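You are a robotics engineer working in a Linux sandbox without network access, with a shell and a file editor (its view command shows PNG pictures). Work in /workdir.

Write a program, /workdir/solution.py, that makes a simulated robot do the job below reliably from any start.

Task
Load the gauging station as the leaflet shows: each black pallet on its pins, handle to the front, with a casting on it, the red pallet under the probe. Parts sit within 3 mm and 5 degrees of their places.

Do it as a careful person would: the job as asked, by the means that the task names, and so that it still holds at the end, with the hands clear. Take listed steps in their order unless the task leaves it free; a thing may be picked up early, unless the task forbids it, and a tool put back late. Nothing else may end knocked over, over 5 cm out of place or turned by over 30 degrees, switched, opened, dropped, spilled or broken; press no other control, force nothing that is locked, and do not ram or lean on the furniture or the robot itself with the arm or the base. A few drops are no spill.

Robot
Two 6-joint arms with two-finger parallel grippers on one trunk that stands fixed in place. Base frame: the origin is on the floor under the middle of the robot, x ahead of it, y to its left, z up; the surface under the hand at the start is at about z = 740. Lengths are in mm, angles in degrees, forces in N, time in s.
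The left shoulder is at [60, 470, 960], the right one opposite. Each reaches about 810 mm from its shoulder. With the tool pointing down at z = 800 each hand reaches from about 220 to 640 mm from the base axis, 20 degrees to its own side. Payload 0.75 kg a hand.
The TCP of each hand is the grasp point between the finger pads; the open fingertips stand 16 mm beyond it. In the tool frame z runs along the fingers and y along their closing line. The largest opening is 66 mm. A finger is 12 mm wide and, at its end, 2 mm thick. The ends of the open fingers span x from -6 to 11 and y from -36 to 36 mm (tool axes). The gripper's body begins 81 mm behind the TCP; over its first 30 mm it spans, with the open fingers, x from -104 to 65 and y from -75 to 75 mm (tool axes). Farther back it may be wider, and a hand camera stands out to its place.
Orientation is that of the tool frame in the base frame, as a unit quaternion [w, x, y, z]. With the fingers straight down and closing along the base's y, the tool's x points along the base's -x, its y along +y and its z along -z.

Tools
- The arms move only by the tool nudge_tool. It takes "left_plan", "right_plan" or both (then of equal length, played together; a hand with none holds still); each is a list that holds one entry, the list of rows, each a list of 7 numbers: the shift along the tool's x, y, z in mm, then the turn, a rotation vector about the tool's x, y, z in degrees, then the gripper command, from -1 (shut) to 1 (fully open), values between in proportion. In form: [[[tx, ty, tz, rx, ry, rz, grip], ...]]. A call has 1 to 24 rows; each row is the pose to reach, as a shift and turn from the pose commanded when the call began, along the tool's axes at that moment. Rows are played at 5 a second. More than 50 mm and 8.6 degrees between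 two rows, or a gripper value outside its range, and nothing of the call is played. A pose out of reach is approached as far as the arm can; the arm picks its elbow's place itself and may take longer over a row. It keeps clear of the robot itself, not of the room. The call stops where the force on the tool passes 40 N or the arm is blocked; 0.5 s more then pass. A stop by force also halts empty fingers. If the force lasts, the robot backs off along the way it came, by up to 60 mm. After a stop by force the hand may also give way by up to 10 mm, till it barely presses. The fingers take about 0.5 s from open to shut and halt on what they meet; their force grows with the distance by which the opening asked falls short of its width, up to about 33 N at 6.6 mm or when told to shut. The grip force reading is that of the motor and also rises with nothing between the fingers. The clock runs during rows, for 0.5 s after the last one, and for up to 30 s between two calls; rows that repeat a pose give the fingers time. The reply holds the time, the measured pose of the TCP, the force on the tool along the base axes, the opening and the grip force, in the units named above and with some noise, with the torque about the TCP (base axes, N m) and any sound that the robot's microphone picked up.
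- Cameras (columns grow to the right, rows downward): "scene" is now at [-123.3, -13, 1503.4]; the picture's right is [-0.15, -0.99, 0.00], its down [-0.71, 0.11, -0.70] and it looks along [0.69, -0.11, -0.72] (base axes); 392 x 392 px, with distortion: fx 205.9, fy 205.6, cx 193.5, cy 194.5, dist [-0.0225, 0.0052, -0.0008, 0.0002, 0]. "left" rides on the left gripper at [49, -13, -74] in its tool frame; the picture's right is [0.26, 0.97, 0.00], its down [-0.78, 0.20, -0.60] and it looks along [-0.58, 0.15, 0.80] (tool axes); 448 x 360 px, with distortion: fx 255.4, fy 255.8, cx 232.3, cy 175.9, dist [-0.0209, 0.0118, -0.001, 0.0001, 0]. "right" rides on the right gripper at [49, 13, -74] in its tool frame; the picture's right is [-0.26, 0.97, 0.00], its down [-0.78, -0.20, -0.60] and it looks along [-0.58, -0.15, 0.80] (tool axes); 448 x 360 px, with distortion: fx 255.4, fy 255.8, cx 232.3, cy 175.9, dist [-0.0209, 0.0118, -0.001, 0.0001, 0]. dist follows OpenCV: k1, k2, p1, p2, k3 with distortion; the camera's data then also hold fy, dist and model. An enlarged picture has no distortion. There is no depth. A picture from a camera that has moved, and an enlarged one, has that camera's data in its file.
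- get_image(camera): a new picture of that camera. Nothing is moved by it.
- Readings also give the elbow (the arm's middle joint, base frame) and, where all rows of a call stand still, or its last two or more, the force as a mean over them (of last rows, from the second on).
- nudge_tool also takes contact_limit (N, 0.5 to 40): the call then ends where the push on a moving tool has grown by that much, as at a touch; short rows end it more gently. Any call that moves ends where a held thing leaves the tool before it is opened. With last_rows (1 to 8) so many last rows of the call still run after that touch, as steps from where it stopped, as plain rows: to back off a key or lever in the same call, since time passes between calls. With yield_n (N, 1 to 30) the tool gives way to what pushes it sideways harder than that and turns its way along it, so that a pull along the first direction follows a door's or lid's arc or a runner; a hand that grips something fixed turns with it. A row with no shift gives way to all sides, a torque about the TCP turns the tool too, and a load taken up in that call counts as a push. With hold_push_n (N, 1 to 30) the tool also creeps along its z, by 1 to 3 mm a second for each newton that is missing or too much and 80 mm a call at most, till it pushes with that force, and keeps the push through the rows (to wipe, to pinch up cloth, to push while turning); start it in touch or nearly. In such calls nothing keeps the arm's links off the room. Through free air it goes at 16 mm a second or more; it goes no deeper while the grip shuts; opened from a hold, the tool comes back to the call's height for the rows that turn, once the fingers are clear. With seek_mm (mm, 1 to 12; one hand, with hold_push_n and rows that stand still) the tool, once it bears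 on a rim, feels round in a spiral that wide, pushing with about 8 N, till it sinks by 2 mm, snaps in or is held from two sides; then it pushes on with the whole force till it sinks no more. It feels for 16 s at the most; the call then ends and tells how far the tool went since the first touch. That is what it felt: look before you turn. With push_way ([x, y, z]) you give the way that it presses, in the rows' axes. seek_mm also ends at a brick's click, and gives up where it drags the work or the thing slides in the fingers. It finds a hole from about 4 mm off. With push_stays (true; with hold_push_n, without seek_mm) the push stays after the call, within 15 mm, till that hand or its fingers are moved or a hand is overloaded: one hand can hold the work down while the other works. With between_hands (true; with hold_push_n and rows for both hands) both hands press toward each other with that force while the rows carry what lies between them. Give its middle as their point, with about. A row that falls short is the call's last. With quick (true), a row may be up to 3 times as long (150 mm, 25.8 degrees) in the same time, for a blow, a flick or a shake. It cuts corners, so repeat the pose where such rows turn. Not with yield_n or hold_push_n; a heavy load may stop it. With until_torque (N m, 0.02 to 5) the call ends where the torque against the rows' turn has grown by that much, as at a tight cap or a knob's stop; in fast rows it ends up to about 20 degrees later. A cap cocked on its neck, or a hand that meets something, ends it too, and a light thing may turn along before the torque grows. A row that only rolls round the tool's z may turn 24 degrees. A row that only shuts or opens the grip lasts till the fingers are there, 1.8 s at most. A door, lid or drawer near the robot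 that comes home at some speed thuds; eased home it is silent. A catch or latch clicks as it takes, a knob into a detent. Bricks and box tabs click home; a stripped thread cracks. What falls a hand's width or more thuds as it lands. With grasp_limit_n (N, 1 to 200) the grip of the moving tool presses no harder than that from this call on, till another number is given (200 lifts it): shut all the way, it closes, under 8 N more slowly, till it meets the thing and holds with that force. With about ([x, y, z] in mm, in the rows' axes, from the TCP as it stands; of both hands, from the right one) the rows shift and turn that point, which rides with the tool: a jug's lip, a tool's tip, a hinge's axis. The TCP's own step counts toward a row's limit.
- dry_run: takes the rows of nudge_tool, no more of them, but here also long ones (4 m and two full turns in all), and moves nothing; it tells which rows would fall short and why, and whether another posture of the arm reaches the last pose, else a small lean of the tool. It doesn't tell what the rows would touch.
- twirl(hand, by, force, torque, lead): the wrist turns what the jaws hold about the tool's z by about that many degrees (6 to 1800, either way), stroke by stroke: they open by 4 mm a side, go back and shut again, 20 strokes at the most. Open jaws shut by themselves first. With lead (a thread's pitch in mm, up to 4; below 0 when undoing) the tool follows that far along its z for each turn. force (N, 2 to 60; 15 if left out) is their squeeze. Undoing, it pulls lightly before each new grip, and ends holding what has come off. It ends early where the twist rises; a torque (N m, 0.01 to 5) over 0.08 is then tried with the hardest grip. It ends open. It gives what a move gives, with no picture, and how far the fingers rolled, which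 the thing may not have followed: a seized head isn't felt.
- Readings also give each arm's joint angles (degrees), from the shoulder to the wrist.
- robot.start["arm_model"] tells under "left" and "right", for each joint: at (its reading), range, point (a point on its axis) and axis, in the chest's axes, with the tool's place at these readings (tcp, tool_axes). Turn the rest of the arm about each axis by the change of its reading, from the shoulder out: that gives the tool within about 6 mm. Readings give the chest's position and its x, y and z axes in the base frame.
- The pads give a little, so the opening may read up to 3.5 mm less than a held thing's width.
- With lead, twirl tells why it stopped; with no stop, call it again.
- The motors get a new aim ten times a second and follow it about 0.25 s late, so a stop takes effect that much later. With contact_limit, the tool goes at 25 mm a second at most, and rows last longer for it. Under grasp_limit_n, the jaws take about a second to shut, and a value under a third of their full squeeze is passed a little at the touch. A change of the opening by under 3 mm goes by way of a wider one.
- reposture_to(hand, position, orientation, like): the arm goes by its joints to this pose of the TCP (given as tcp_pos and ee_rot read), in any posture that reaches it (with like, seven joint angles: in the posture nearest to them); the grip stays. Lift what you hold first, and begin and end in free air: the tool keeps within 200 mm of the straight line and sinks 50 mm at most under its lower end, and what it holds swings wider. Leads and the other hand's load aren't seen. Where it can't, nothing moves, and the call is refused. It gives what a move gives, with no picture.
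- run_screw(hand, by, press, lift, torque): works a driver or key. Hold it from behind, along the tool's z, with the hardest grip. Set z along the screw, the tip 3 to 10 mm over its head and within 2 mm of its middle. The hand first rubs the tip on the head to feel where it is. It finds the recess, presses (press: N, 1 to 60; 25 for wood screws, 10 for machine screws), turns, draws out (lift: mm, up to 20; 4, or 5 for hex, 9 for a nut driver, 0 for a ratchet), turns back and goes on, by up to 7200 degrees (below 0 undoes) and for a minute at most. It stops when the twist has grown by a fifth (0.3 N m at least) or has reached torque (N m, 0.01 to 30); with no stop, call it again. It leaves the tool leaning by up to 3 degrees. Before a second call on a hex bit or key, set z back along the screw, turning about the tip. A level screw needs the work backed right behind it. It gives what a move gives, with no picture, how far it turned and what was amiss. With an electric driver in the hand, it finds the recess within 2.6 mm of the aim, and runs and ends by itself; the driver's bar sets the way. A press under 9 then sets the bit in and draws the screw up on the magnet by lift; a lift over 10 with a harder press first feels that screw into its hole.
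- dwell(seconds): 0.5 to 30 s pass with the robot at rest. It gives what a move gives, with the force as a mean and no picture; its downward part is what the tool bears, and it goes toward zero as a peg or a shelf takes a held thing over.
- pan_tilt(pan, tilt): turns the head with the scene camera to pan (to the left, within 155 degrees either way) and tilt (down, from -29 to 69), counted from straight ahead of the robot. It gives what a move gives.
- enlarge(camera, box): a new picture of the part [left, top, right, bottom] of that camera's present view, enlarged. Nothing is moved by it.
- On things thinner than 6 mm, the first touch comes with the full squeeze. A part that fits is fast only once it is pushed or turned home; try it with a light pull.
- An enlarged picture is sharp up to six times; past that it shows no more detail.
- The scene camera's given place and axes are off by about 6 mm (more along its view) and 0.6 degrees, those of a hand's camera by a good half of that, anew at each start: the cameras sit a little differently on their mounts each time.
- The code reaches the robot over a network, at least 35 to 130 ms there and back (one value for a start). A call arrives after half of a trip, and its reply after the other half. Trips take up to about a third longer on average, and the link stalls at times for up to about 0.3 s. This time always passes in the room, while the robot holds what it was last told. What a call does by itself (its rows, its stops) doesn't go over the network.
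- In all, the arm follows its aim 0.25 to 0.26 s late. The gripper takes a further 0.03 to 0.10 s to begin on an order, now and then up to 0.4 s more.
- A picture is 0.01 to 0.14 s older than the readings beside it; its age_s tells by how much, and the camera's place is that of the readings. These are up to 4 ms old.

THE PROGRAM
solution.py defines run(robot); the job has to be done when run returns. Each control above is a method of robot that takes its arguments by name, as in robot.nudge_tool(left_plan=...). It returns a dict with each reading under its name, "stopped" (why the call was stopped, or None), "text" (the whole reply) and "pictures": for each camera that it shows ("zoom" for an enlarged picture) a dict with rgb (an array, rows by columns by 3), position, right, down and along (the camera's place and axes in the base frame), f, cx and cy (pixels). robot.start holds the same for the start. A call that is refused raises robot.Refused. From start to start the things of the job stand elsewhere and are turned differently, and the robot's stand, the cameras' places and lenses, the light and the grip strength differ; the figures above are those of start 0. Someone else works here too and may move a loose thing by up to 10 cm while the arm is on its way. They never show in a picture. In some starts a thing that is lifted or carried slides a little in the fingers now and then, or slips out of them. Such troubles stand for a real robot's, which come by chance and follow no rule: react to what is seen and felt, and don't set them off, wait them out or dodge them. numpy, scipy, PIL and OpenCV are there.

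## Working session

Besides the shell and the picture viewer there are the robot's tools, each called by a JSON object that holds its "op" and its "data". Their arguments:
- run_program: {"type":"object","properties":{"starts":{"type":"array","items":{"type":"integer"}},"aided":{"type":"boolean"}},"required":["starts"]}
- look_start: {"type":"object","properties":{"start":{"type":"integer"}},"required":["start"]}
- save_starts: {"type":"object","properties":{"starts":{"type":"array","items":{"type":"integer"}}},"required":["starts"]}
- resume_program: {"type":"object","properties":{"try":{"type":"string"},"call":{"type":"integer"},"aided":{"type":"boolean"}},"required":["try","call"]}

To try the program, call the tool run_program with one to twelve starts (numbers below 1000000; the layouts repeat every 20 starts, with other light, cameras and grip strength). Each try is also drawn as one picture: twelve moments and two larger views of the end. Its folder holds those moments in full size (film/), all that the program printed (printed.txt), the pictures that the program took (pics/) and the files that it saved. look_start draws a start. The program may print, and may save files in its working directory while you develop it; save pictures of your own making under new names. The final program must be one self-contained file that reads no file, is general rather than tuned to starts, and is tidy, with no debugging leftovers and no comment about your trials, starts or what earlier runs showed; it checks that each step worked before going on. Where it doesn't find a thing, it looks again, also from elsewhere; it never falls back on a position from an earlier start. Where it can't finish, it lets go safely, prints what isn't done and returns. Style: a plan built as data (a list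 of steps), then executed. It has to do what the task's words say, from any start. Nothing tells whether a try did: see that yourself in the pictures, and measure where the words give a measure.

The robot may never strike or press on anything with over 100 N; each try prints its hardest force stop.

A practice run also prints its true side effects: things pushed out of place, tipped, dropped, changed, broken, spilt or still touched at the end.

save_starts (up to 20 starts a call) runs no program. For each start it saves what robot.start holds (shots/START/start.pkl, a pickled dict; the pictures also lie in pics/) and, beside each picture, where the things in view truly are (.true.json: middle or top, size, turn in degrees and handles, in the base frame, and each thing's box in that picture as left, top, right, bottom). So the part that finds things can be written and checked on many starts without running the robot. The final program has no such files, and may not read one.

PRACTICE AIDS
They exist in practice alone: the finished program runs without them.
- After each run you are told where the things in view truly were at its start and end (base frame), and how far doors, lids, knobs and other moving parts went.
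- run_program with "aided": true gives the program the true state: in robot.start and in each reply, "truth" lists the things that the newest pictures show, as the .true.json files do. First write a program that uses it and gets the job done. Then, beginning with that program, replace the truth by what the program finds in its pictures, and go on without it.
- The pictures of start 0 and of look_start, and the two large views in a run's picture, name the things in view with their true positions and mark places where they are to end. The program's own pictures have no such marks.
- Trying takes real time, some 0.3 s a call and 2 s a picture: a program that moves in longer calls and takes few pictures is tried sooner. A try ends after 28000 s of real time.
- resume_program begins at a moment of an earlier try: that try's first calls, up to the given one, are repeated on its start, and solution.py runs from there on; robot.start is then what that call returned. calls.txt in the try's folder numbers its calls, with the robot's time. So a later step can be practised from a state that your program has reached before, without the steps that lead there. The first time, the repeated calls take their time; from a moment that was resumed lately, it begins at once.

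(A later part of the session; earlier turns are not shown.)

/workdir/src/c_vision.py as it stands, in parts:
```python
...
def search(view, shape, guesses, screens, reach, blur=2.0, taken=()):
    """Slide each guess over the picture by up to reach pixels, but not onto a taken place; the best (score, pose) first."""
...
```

```bash
cd /workdir && ls runs | tail -15; cat summ.sh; cat i5.py; cat i6.py; cat g7.py; cat inject.py; cat build.sh; cat par.sh
```

```text
050_start208
050_start211
050_start214
051_start301
051_start303
051_start304
051_start305
051_start307
051_start308
051_start309
051_start311
051_start314
051_start315
051_start316
051_start318
#!/bin/bash
# summ.sh run-number: troubles and moves of each try
for d in runs/$1_start*; do echo "## $d $(tail -n1 $d/dbg.txt)"; grep "FINAL\|INJECT\|TROUBLE\|RETRY\|LOST\|STOP\|^move\|?" $d/dbg.txt | cut -c1-${2:-170}; done
import pickle,sys,numpy as np
np.set_printoptions(precision=1,suppress=True,linewidth=220)
C=pickle.load(open(sys.argv[1]+'/calls.pkl','rb')); a,b=map(int,sys.argv[2:4])
for n,name,k,r in C[a-1:b]:
    for h in ('left','right'):
        if h+'_plan' in k and name=='nudge_tool':
            P=np.array(k[h+'_plan'][0]); print(n,h,'t',r['clock'],'rows',len(P),'end',P[-1,:6],'pos',np.array(r[h+'_tcp_pos']),'q',np.delete(r[h+'_joint angles'],2),'w',r[h+'_width'],'F',np.array(r[h+'_force']),r['stopped'] or '')
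    if name!='nudge_tool': print(n,name,k.get('camera',''))
from g7 import *
for s in map(int,sys.argv[1:]):
    C=sim(s); L=C.layout; st=L.station; print('##',s,st.pose[:2,3])
    for h in C.hands: h.pose=h.rest
    things=[st]+[t for t in L.things if t.kind in ('leaflet','tray')]
    for step in PLAN:
        seat=L.seat_of(step); H=HANDLING[step.kind]; x,z=H.approach[0]; rows=[]
        for hand,grip,yaw in itertools.product(C.hands,H.grips,H.turns):
            hold=Hold(hand,grip,seat@level(0,0,0,yaw),[seat[:3,:3]@(x,0,z)],True); place=hold.place
            places=[place,standoff(place,80)]+[shifted(place,*w) for w in hold.way]
            lw=hand.leeway(places).min(); el=hand.joints(np.array(places))[:,2]
            if lw<0: continue
            fg=min(nearest(apply(p,fingers_shape(grip.opening).skin),things,15) for p in places); bd=min(body_clearance(hand,p,things,40) for p in places)
            if fg>1 and bd>4: rows.append((hold.room(things)*grip.liking,f'{nm(hold)}@{yaw} lw{lw:.0f} el{el.round().astype(int)} f{fg:.0f} b{bd:.0f}',el.min()))
        print(step); 
        for r in sorted(rows,key=lambda r:-r[0])[:3]+sorted(rows,key=lambda r:-r[2])[:3]: print('     ',round(r[0],2),r[1])
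        things.append(Thing(step.kind,seat))
from devv import *
import sys
class Rb:
    start=pickle.load(open('shots/0/start.pkl','rb'))
def nm(h): 
    z=h.grip.pose[:3,2]; return f"{h.hand.name[0]}{h.grip.pose[0,3]:.0f}/{np.degrees(np.arcsin(z[1] if abs(z[1])>.01 else z[0])):.0f}{'L' if h.grip.width[0]==58.5 else ''}"
PLAN=[Step(k,n) for k,n in [('black',2),('black',1),('black',0),('casting',2),('casting',1),('casting',0),('red',3)]]
def sim(s):
    C=Cell(Rb,PLAN); L=C.layout; L.things=[Thing(k,p) for k,p in pickle.load(open(f'survey/{s}/found2.pkl','rb'))]; C.o=[]
    def travel(hand,goal,path=None):
        th=C.obstacles(hand)
        path=path or hand.load and route(hand,hand.place,goal,th,True) or route(hand,hand.place,goal,th)
        if not path: raise Trouble('NOROUTE')
        if hand.load:
            P=np.array([(p@hand.hold)[:3,3] for p in path]); C.o[-1]+=f" [x{P[:,0].min():.0f}/{min(P[0,0],P[-1,0]):.0f} z{P[:,2].max():.0f}]"
        hand.pose=goal
    def take(t,a):
        h=a.hand; t.pose=a.pose; travel(h,standoff(a.place,80)); h.pose=a.hover; h.carry(t,a.grip); h.width=np.mean(a.grip.width); C.o.append(f'{t.kind[0]} {nm(a)}:{a.raw:.2f}')
    def leave(b):
        h=b.hand; h.load.pose=b.pose; h.carry(None); h.width=b.grip.opening; h.pose=standoff(b.place,80)
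    def set_down(b): travel(b.hand,b.hover); leave(b); C.o[-1]+=f'>{b.pose[:2,3].round().astype(int)}'
    def seat(step,b):
        h=b.hand; e=C.other(h); t=h.load; travel(h,b.hover); C.post_watcher(b); cam=e.camera; d=cam[:3,3]-b.pose[:3,3]
        cnt=[e.in_view(e.place,outlines(p[-1:],L.besides(t)+p[:-1],cam)[:,:3]) for p in (h.parts(),h.parts(b.place))]
        M=L.landmarks(); pts=outlines(M,L.besides(t,*M)+h.parts(),cam)[:,:3]; cnt.append(e.in_view(e.place,pts[norm(pts-b.pose[:3,3],axis=1)<170]))
        C.o[-1]+=f"/{b.raw:.2f} e{norm(d):.0f}/{np.degrees(np.arcsin(d[2]/norm(d))):.0f}/{min(cnt)}"
        leave(b); L.seated[step]=t; park(e)
    def park(h): travel(h,h.rest); h.width=66
    C.travel,C.take,C.set_down,C.seat,C.park=travel,take,set_down,seat,park
    for h in C.hands: h.pose=h.rest
    return C
if __name__=='__main__':
  for s in map(int,sys.argv[1:]):
    t0=time.time(); C=sim(s)
    try:
        for k in range(14):
            if C.steps_left(): C.advance(C.steps_left()[0])
    except (Trouble,Stuck) as e: C.o.append(f'!!{e}')
    print(s,f'{time.time()-t0:.0f}s',' | '.join(C.o),flush=True)

# development only: let loads fall on the way, to practise the recovery
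_travel=Cell.travel; _rng=np.random.default_rng(); _drops=[0]
def travel(self, hand, goal, path=None):
    if hand.load and _drops[0]<DROPS and hand.load.kind in KINDS and _rng.random()<CHANCE:
        things=self.obstacles(hand); path=route(hand,hand.place,goal,things,True) or route(hand,hand.place,goal,things)
        if path:
            _drops[0]+=1; k=max(1,int(len(path)*_rng.uniform(.35,1.05)))
            hand.follow([hand.reading(p) for p in path[:k]]); note('INJECT',hand.load.kind,k,len(path),'call',hand.robot.calls)
            hand.grip(66); hand.grip(0); self.check_grip(hand)
    return _travel(self,hand,goal,path)
Cell.travel=travel
DROPS,KINDS,CHANCE=4,PARTS,0.45
#!/bin/bash
# build.sh: development build | build.sh final | build.sh test.py (instead of z_run) | build.sh + extra.py (appended)
cd /workdir
if [ "$1" = final ]; then cat src/[a-z]_*.py | grep -v '# DBG$' > solution.py
elif [ "$1" = + ]; then cat src/[a-z]_*.py dbg.py $2 > solution.py
elif [ -n "$1" ]; then cat src/[a-y]_*.py dbg.py $1 > solution.py
else cat src/[a-z]_*.py dbg.py > solution.py; fi
#!/bin/bash
# par.sh script.py : all 20 layouts on two processors
export OMP_NUM_THREADS=1 OPENBLAS_NUM_THREADS=1
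python3 $1 0 1 2 3 4 5 6 7 8 9 > a.txt 2>&1 & python3 $1 10 11 12 13 14 15 16 17 18 19 > b.txt 2>&1; wait; cat a.txt b.txt
```

```bash
cd /workdir && grep -E "=====|move|LOAD|FINAL|TROUBLE|RETRY|TURNED" runs/051_start308/dbg.txt | cut -c1-150 | head -150
```

```text
===== black pallet in the right nest 97 call 17
move black right 0.67 raw 0.65 grip z [ 0.29  0.   -0.96] at -73.0 seat from [ 375.2  -391.59  740.      0.      0.     77.05]
   LOAD [ 0.35  1.22 42.14 -0.37  0.63 -0.23] shift [  0.9  -11.32  -0.02] twist [0.3  0.95 0.22]
   LOAD [-0.8  -0.11 10.9   0.09  0.06  0.11] shift [  1.02 -11.59   0.41] twist [0.56 0.96 0.29]
   LOAD [ 0.53 -0.1   1.97 -0.13 -0.41 -0.11] shift [  1.34 -11.7   -0.52] twist [0.15 0.65 0.2 ]
   FINAL [ 0.4   0.31  1.02 -0.16  0.07 -0.17]
===== black pallet in the middle nest 193 call 55
move black left 0.88 raw 0.88 grip z [-0.   -0.5  -0.87] at -69.0 seat from [371.2  295.87 740.     0.     0.   -85.1 ]
   LOAD [-0.86 -0.3  51.89 -0.25 -1.36 -0.25] shift [  0.82 -12.83  -0.77] twist [0.4  1.75 3.22]
   LOAD [-0.52  0.16 10.74  0.16  0.13 -0.11] shift [  0.8  -13.15  -0.93] twist [0.34 1.69 3.27]
   LOAD [ 1.46 -1.88  6.04 -0.   -0.41  0.03] shift [  0.57 -13.28  -0.92] twist [0.93 1.73 3.35]
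   LOAD [ 1.36 -2.12  6.74 -0.39 -0.63  0.07] shift [  0.36 -13.37  -0.66] twist [0.97 1.76 3.32]
   LOAD [ 0.39 -1.76 11.24 -0.11 -0.34 -0.22] shift [  0.49 -13.2   -1.05] twist [1.01 1.71 3.37]
   LOAD [ 0.16 -0.78 10.92  0.07 -0.12 -0.02] shift [  0.34 -12.76  -1.38] twist [1.11 1.8  3.44]
   LOAD [ 1.67 -2.34  6.38 -0.47 -0.38 -0.05] shift [  0.32 -13.19  -1.02] twist [1.05 1.74 3.44]
   LOAD [ 1.82 -2.41  6.99 -0.71 -0.46 -0.17] shift [  0.25 -12.8   -0.86] twist [1.15 1.8  3.2 ]
   LOAD [ 1.06 -1.   13.38 -0.55 -0.34  0.06] shift [  0.4  -12.94  -0.9 ] twist [0.89 1.66 3.41]
   LOAD [ 0.99 -1.44  5.81 -0.35 -0.43 -0.21] shift [  0.44 -12.87  -0.73] twist [1.1  1.76 3.27]
   LOAD [ 1.39 -1.75  6.18 -0.86 -0.5  -0.1 ] shift [  0.48 -12.85  -0.75] twist [1.   1.76 3.26]
   LOAD [-0.25  0.64  7.69  0.23  0.19 -0.13] shift [  0.3  -12.79  -1.4 ] twist [1.   1.68 3.28]
   LOAD [ 1.37 -1.8   6.45 -0.54 -0.46  0.07] shift [  0.45 -13.06  -0.57] twist [0.98 1.77 3.36]
   LOAD [ 1.35 -1.83  6.66 -0.71 -0.81 -0.01] shift [  0.47 -13.11  -0.51] twist [0.96 1.78 3.35]
   LOAD [-0.9   0.56 12.    0.03 -0.07 -0.15] shift [  0.22 -12.64  -0.75] twist [1.05 1.87 3.38]
   LOAD [ 0.78 -1.11  5.67 -0.24 -0.24  0.11] shift [  0.37 -12.98  -0.53] twist [1.02 1.88 3.34]
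   LOAD [ 2.25 -2.86  7.4  -0.52 -0.54 -0.16] shift [  0.64 -13.16  -0.51] twist [1.08 1.81 3.27]
   LOAD [-0.6   0.7   8.73  0.01  0.08  0.14] shift [  0.75 -13.03  -1.04] twist [1.11 1.67 3.27]
   LOAD [ 1.14 -1.09  5.61 -0.42 -0.43  0.12] shift [  0.43 -12.68  -1.14] twist [1.1 1.6 3.3]
   LOAD [ 1.36 -1.58  6.12 -0.47 -0.46 -0.02] shift [  0.36 -12.77  -0.89] twist [1.13 1.69 3.29]
   LOAD [ 0.58  0.6  11.76  0.   -0.1  -0.03] shift [  0.47 -12.33  -1.02] twist [1.12 1.75 3.45]
   LOAD [ 0.72 -0.87  5.46 -0.17 -0.37 -0.08] shift [  0.37 -12.75  -0.77] twist [1.28 1.62 3.28]
   LOAD [ 0.68 -0.81  5.87 -0.44 -0.45  0.13] shift [  0.36 -12.81  -0.82] twist [1.34 1.68 3.37]
   LOAD [-0.47  1.73 10.73  0.06  0.17  0.14] shift [  0.33 -12.83  -0.52] twist [1.17 1.8  3.43]
   LOAD [ 1.28  0.57 11.33  0.16 -0.16 -0.05] shift [  0.34 -12.82  -1.09] twist [1.33 1.74 3.33]
   LOAD [ 1.41 -1.85  6.66 -0.1  -0.38  0.05] shift [  0.34 -13.02  -0.47] twist [1.75 1.71 3.47]
   LOAD [ 1.84 -2.64  7.74 -0.53 -0.6  -0.03] shift [  0.37 -12.9   -0.44] twist [1.81 1.83 3.38]
   LOAD [ 0.12 -0.44  8.3   0.02  0.05  0.16] shift [  0.55 -12.91  -0.49] twist [1.78 1.68 3.45]
   LOAD [ 0.96 -1.1   5.71 -0.62 -0.46  0.06] shift [  0.65 -12.71  -0.72] twist [1.73 1.78 3.35]
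   LOAD [ 1.92 -2.49  7.61 -0.55 -0.89 -0.04] shift [  0.4  -13.02  -0.43] twist [1.9  1.82 3.47]
   LOAD [ 1.38  0.46 11.78 -0.07 -0.53  0.04] shift [  0.44 -12.71  -1.04] twist [1.94 1.71 3.42]
   LOAD [ 1.67 -1.91  6.57 -0.62 -0.45  0.23] shift [  0.73 -12.93  -0.55] twist [1.98 1.84 3.43]
   LOAD [ 1.96 -2.23  6.93 -0.44 -0.6   0.19] shift [  0.75 -12.99  -0.63] twist [2.07 1.77 3.37]
   LOAD [ 0.98  0.08 14.83 -0.31 -0.15  0.06] shift [  0.63 -13.09  -0.47] twist [1.99 1.83 3.34]
TROUBLE the black pallet doesn't go in
move black left 0.49 raw 1.0 grip z [-0.   -0.5  -0.87] at -69.0 [371.9  104.34] from [561.83  24.91 852.14  -0.14   0.15  -0.07]
===== black pallet in the middle nest 393 call 161
move black left 0.94 raw 0.88 grip z [ 0.   -0.5  -0.87] at -69.0 seat from [374.44 100.28 740.     0.     0.   -20.12]
   LOAD [-1.14  1.62 40.53  0.11  0.05 -0.02] shift [  0.22 -11.26  -2.76] twist [0.28 1.46 3.41]
   LOAD [ 2.24 -0.94 14.16 -0.04 -0.21  0.11] shift [  0.75 -11.38  -2.55] twist [0.38 1.58 3.35]
   LOAD [ 0.71 -1.19 11.8  -0.21 -0.21 -0.15] shift [  0.74 -11.44  -2.84] twist [0.24 1.48 3.37]
   LOAD [ 0.19 -0.33  4.79  0.17 -0.12  0.19] shift [  0.43 -11.21  -2.81] twist [0.68 1.58 3.46]
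   LOAD [ 1.34 -1.7   5.5  -0.62 -0.55  0.04] shift [  0.56 -11.25  -2.69] twist [0.57 1.55 3.45]
   LOAD [ 0.42 -0.35 11.94 -0.12 -0.09 -0.16] shift [  0.41 -11.03  -2.74] twist [0.49 1.44 3.4 ]
   LOAD [ 0.31 -0.63  0.22  0.18 -0.16 -0.23] shift [  0.48 -11.5   -2.52] twist [0.77 1.43 3.57]
   FINAL [ 0.17 -0.54  0.21  0.16 -0.4  -0.23]
===== black pallet in the left nest 479 call 207
move black left 0.96 raw 0.92 grip z [ 0.   -0.34 -0.94] at -69.0 seat from [599.34 333.09 740.     0.     0.    86.86]
   LOAD [ 0.98 -1.12 41.14  0.04 -0.05 -0.21] shift [  0.95 -10.37  -1.18] twist [0.42 1.33 3.94]
   LOAD [-0.04 -1.47 10.14 -0.14  0.12 -0.16] shift [  1.42 -10.77  -1.09] twist [0.32 1.24 3.87]
   LOAD [-0.28 -0.54  0.78 -0.16 -0.17 -0.1 ] shift [  1.01 -10.51  -1.4 ] twist [0.39 1.33 3.78]
   FINAL [-0.44 -0.57  1.07  0.03 -0.06 -0.02]
===== casting in the right nest 547 call 245
move casting right 0.74 raw 0.62 grip z [-0.64  0.   -0.77] at 8.0 seat from [ 403.02 -230.1   744.      0.      0.      1.91]
   LOAD [ 0.31  0.31 39.96 -0.03 -0.69 -0.33] shift [  2.66 -14.14  -2.37] twist [-0.33  1.55 -0.31]
   LOAD [ 0.41  0.22 17.8   0.14 -0.04  0.34] shift [  2.98 -14.    -1.32] twist [-0.2   1.41 -0.14]
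   LOAD [ 0.66  0.26  1.35  0.26 -4.16 -0.41] shift [  2.96 -13.8   -0.13] twist [-0.18  5.74 -0.6 ]
   FINAL [ 0.3   0.02  0.2  -0.13 -0.25 -0.17]
===== casting in the middle nest 627 call 286
move casting right 0.48 raw 0.51 grip z [ 0.64  0.   -0.77] at -4.0 seat from [ 380.93 -137.58  744.      0.      0.    -15.01]
   LOAD [-2.79 -2.13 32.61  0.5   1.27  0.26] shift [  2.77 -12.74  -0.08] twist [ 0.62  1.02 -0.21]
   LOAD [-0.5  -0.87 23.2  -0.14 -0.28  0.47] shift [  3.18 -12.87   0.11] twist [0.56 1.11 0.34]
   LOAD [ 2.39 -0.81 14.49  0.23  3.8  -0.41] shift [  3.11 -12.2   -0.16] twist [-3.2   3.97 -0.21]
   LOAD [ 0.02 -0.2  12.76 -0.17  2.23 -0.03] shift [  3.64 -12.05   0.83] twist [-5.03  4.98 -0.54]
   LOAD [ 2.62  1.05 20.79 -0.02 -0.4   0.24] shift [  3.67 -12.06   0.99] twist [-5.15  5.02 -0.51]
   LOAD [ 0.07 -0.31 16.47 -0.03  0.07  0.01] shift [  3.86 -11.88   0.61] twist [-5.21  5.24 -0.46]
   LOAD [ 0.44 -0.13  2.65 -0.11 -0.45 -0.13] shift [  4.04 -11.83   0.35] twist [-4.84  5.13 -0.44]
   FINAL [ 0.5  -0.14 -0.45  0.3   0.09 -0.46]
===== casting in the left nest 723 call 332
move casting left 0.78 raw 0.71 grip z [ 0.5   0.   -0.87] at -2.0 seat from [366.67 -43.55 744.     0.     0.   -32.21]
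   LOAD [-1.   -0.76 43.39 -0.03  0.33 -0.03] shift [ -0.26 -10.62  -0.11] twist [-1.39 -0.09  3.79]
   LOAD [-0.21  1.92 13.9  -0.09  0.37  0.26] shift [ -0.36 -11.13   0.01] twist [-1.53  0.06  3.94]
   LOAD [-0.05  0.44 18.07  0.1   0.07 -0.18] shift [ -0.4  -11.06   0.06] twist [-1.41  0.    3.72]
   LOAD [ 0.69 -1.21  8.93  1.8   6.22  1.03] shift [ -0.25 -11.32   2.15] twist [0.86 6.77 4.98]
   TURNED [-1.9   0.09 -1.55 -1.2  15.71  0.11]
   LOAD [-1.13 -0.3   4.52  0.73 15.24  0.7 ] shift [ -0.25 -11.32   2.15] twist [0.86 6.77 4.98]
   LOAD [ 0.68 -1.66 18.28 -1.38 -0.09  0.11] shift [ -0.25 -11.76   2.52] twist [-0.34  6.6   5.2 ]
   LOAD [ 0.01 -0.95 18.06 -0.16  0.1   0.15] shift [ -0.36 -11.61   2.21] twist [-0.24  6.48  5.33]
   TURNED [-3.63 -0.22 -2.01 -1.1  23.44 -0.03]
   LOAD [ 0.15 -0.88  8.19 -0.64  7.45  0.1 ] shift [ -0.36 -11.61   2.21] twist [-0.24  6.48  5.33]
   TURNED [-3.98 -0.48 -2.32 -0.67 30.37 -0.3 ]
   LOAD [ 0.46 -0.69  8.39 -1.54  6.15  0.27] shift [ -0.36 -11.61   2.21] twist [-0.24  6.48  5.33]
TROUBLE the casting has turned in the fingers
move casting left 0.5 raw 1.0 grip z [ 0.5   0.   -0.87] at -2.0 [401.88 134.35] from [562.72 121.4  872.5   -2.04   5.87  -0.22]
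===== casting in the left nest 840 call 386
move casting left 1.02 raw 0.9 grip z [-0.34  0.   -0.94] at 6.0 seat from [391.77 130.59 744.     0.     0.    21.26]
   LOAD [-2.53  0.39 43.46  0.44 -0.05 -0.02] shift [ 4.88 -9.41 -0.02] twist [-0.38  0.68  2.93]
   LOAD [ 1.07 -1.7  16.39 -0.09  0.02  0.06] shift [  3.96 -10.11   0.49] twist [-0.5   0.59  2.78]
   LOAD [ 1.54 -1.47 17.   -0.16 -0.02  0.29] shift [  4.   -10.18   0.71] twist [-0.5   0.52  2.76]
   LOAD [ 0.    1.16 18.45  0.08  0.09 -0.07] shift [  4.3  -10.8    1.05] twist [-0.54  0.42  2.56]
   LOAD [-0.31 -0.61  0.71 -0.25  0.7  -0.1 ] shift [  4.23 -10.92   0.95] twist [-0.45 -0.42  2.48]
   FINAL [-0.2  -0.42 -0.49 -0.05 -0.01 -0.26]
===== red pallet under the probe 933 call 430
move red right 0.76 raw 0.7 grip z [ 0.29  0.   -0.96] at -73.0 seat from [ 501.73 -432.8   740.      0.      0.    107.82]
   LOAD [-103.92    1.3    31.33    0.06   -0.22    0.09] shift [  3.39 -12.58  -1.22] twist [ 0.78 -0.12  0.55]
   LOAD [-55.68   0.72  13.99   0.33  -0.01  -0.12] shift [  3.6  -12.46  -1.31] twist [0.69 0.13 0.46]
   LOAD [ 0.69  0.91 10.48 -0.    0.13  0.21] shift [  2.65 -12.21  -1.13] twist [0.55 0.06 0.59]
   LOAD [-0.52 -1.18  0.28 -0.66 -0.18 -0.58] shift [  2.86 -11.99  -0.5 ] twist [ 0.74 -0.76  0.13]
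   FINAL [-0.48 -0.83 -0.88  0.02  0.21 -0.32]
```

```bash
cd /workdir && cat > j1.py <<'E'
import glob,re,numpy as np,sys
for d in sorted(sum([glob.glob(f'runs/{n}_start*') for n in sys.argv[1:]],[])):
    kind=None; seq=[]
    for l in open(d+'/dbg.txt'):
        if l.startswith('move'): kind=l.split()[1]; seq=[]; mv=l.split('raw')[0]
        if 'LOAD' in l:
            v=np.array(re.search(r'\[(.*?)\]',l).group(1).split(),float); seq.append(f'{v[2]:.0f}/{np.hypot(*v[:2]):.1f}'+(f'^{np.hypot(*v[3:5]):.0f}' if np.hypot(*v[3:5])>2 else ''))
        if ('FINAL' in l or 'TROUBLE' in l) and seq:
            n=4 if kind=='red' else 3
            if len(seq)>n: print(d[-3:],kind[:3],' '.join(seq[n-2:]),'OK' if 'FINAL' in l else 'XX')
            seq=[]
E
python3 j1.py 048 049 050 051; cat runs/0{48,49,50,51}_*/dbg.txt | grep -c FINAL
```

```text
104 bla 11/1.2 6/3.8 -2/2.8 11/1.0 9/11.2 6/10.2 12/2.5 11/0.8 -1/2.3 12/2.1 10/1.4 -1/2.0 OK
104 bla 11/0.1 -1/2.2 11/1.3 6/3.6 -1/2.6 11/1.1 6/4.0 -1/2.6 12/1.7 10/1.0 4/1.6 -1/2.5 13/1.9 12/0.6 -2/2.0 OK
104 bla 11/0.8 4/1.3 -1/2.3 12/1.2 6/3.0 XX
104 bla 10/1.6 5/1.7 -2/2.4 11/0.5 5/2.9 -1/2.7 12/2.3 11/0.8 8/8.5 7/9.0 10/0.8 6/3.8 -1/2.6 11/1.1 6/3.0 -1/2.5 12/1.4 7/5.2 11/13.1^3 7/13.7^2 11/0.4 5/2.8 -1/2.5 10/0.2 -1/2.0 OK
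104 bla 9/2.0 11/2.5 10/1.0 -1/2.0 OK
104 bla 11/0.4 8/6.7 8/6.6 11/0.8 XX
104 bla 11/0.3 6/3.0 -1/2.4 14/1.8 8/2.3 10/1.8 11/0.4 9/9.1 6/9.0 11/2.0 11/1.2 6/3.7 -1/2.5 11/0.4 -1/2.5 11/0.6 6/4.5 -1/2.3 11/0.6 6/3.9 -1/2.2 11/1.2 6/3.7 -1/2.6 13/1.8 XX
104 bla 10/1.3 6/3.1 4/0.9 11/2.6 11/1.2 6/3.3 -1/2.8 14/2.2 10/0.4 10/10.6 6/10.9 12/1.1 5/2.4 XX
104 bla 10/1.0 6/3.8 4/1.6 11/0.5 XX
104 bla 9/2.3 11/0.6 7/4.6 XX
104 bla 10/0.6 5/2.9 -0/2.8 12/1.3 5/2.8 -2/2.9 14/1.7 9/2.5 11/1.7 11/1.8 10/0.8 -1/1.9 OK
104 bla 12/0.6 6/3.0 -2/2.7 13/2.0 9/2.1 10/0.3 5/1.9 3/2.2 11/1.2 XX
104 bla 12/1.1 5/1.8 5/1.7 12/1.0 5/1.9 5/1.6 11/1.0 5/2.0 4/1.2 9/1.0 5/1.5 5/1.5 12/1.4 5/1.5 4/1.6 13/0.6 5/1.7 4/1.6 10/2.2 10/1.3 4/1.3 4/1.5 11/1.3 6/2.6 5/2.3 11/0.7 6/4.2 6/5.3 10/0.8 5/1.8 4/1.7 11/0.8 5/2.0 5/1.6 11/0.3 XX
104 bla 12/2.2 13/2.0 12/1.9 11/1.1 0/0.6 OK
104 bla 8/1.9 11/0.7 5/0.3 -0/0.4 OK
109 bla 10/1.9 10/0.7 1/0.3 OK
109 cas 13/2.4 20/2.2 17/1.1 1/1.0 OK
109 cas 16/1.9 21/1.7 18/1.0 1/0.9 OK
112 bla 10/2.3 14/1.1 0/0.6 OK
112 cas 17/2.0 14/1.3 3/1.8 OK
112 red 9/1.7 13/2.7 11/1.7 10/2.0 10/1.2 0/1.0 OK
200 cas 18/0.9 4/0.8^10 1/0.5 OK
200 red 12/2.2 12/1.0 4/2.1 0/1.1 OK
202 bla 14/1.9 11/1.4 5/1.0 7/2.0 5/0.4 3/0.8 5/0.8 5/0.7 9/0.6 1/0.4 OK
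202 bla 7/1.7 12/0.8 1/0.4 OK
202 red 10/0.7 4/1.5 -1/2.3 OK
203 cas 17/1.5 2/0.7^8 20/1.9 19/1.0 -1/0.5 OK
210 bla 13/1.3 5/0.6 2/0.5 OK
210 bla 13/1.3 6/1.7 13/1.6^11 11/2.1 9/0.4 1/0.8 OK
210 cas 15/2.0 16/1.1 0/0.6 OK
210 red 16/2.4 8/2.6 14/0.3 1/0.7 OK
217 bla 11/1.9 12/0.5 1/0.6 OK
217 bla 11/0.3 8/1.0^4 5/0.8^3 11/0.6 5/0.5 6/1.1 10/0.8 -1/1.0 OK
217 cas 18/0.8 1/0.9^4 18/1.1 2/1.3^6 18/1.2 2/1.4^5 19/1.1 XX
217 cas 12/2.2 20/0.6 1/0.9 OK
217 red 14/0.8 3/1.0 -0/1.0 OK
201 bla 7/1.8 7/0.8 5/0.5 8/2.2 10/0.7 0/0.7 OK
207 bla 11/1.3 5/1.1 6/1.3 13/0.3 1/1.1 OK
207 cas 17/1.7 17/0.5 0/0.8 OK
214 bla 7/1.7 19/2.4 14/0.5 0/0.5 OK
214 bla 12/1.7 9/0.8 -0/1.1 OK
214 bla 10/1.6 10/0.7 1/0.6 OK
214 cas 17/0.5 3/0.8^10 20/0.6 XX
214 cas 17/2.2 18/1.4 1/0.7 OK
214 cas 18/1.8 19/2.1 17/0.6 -0/0.2 OK
301 bla 10/1.7 11/1.8 15/1.7 11/0.6 2/0.9 OK
301 bla 11/1.6 12/1.7 11/0.6 1/0.9 OK
301 bla 8/0.5 5/1.1 6/1.6 16/2.2 12/0.6 5/1.4 0/0.6 OK
303 bla 10/1.9 17/1.1 1/0.4 OK
303 bla 9/0.6 5/1.0 6/1.0 12/1.2 1/0.5 OK
303 cas 10/1.0 16/0.8 4/0.8^3 21/1.6 3/0.8^2 15/0.8 1/0.6 OK
303 red 12/1.8 12/1.5 1/0.7 OK
304 bla 8/2.7 9/1.3 3/0.5 OK
304 bla 9/2.7 10/1.3 5/2.1 0/0.9 OK
304 cas 17/2.1 17/1.2 2/0.3^4 OK
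304 red 10/1.8 12/0.6 1/0.2 OK
305 bla 11/1.6 10/0.4 3/0.8^3 1/0.6 OK
305 cas 17/0.7 5/0.5^3 16/0.3 1/0.4 OK
307 bla 8/1.6 11/1.2 1/0.6 OK
307 cas 17/1.8 18/1.3 1/0.5 OK
308 bla 11/0.5 6/2.4 7/2.5 11/1.8 11/0.8 6/2.9 7/3.0 13/1.5 6/1.7 6/2.2 8/0.7 6/2.3 7/2.3 12/1.1 6/1.4 7/3.6 9/0.9 6/1.6 6/2.1 12/0.8 5/1.1 6/1.1 11/1.8 11/1.4 7/2.3 8/3.2 8/0.5 6/1.5 8/3.1 12/1.5 7/2.5 7/3.0 15/1.0 XX
308 bla 14/2.4 12/1.4 5/0.4 6/2.2 12/0.5 0/0.7 OK
308 cas 23/1.0 14/2.5^4 13/0.2^2 21/2.8 16/0.3 3/0.5 OK
308 cas 14/1.9 18/0.4 9/1.4^6 5/1.2^15 18/1.8 18/1.0 8/0.9^7 8/0.8^6 XX
308 cas 16/2.0 17/2.1 18/1.2 1/0.7 OK
309 bla 11/1.7 11/1.0 1/0.5 OK
309 bla 10/1.8 11/0.6 1/0.4 OK
311 bla 10/1.3 4/0.7 1/0.5 OK
314 cas 7/0.7^2 14/2.7 28/2.0 18/0.4 25/3.5^3 21/1.3^10 10/36.3 10/36.7^3 13/29.7 11/28.8^4 19/41.6 XX
314 cas 16/1.9 19/0.6 3/0.4^6 OK
314 cas 17/0.4 8/0.7^5 3/0.7^11 18/6.5 17/1.4 1/1.0 OK
314 red 13/0.2 6/0.6^2 1/0.6 OK
315 cas 14/1.3 4/0.7^9 12/1.5 9/1.4^6 4/1.4^14 XX
315 cas 15/2.0 17/1.1 1/0.5 OK
315 cas 14/1.1 3/1.1 18/1.5 4/1.4 19/0.5 3/1.2 20/0.8 2/0.9 OK
315 red 13/1.7 7/2.0 8/1.0 1/0.4 OK
316 bla 11/0.3 6/1.7 5/2.0 12/1.7 11/1.2 0/0.5 OK
318 bla 8/1.5 5/0.4 5/0.4 12/0.5 1/0.3 OK
318 bla 8/1.1 6/1.6 6/1.7 11/0.6 1/0.9 OK
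318 red 11/2.6 11/1.7 9/0.8 -0/0.4 OK
175
```

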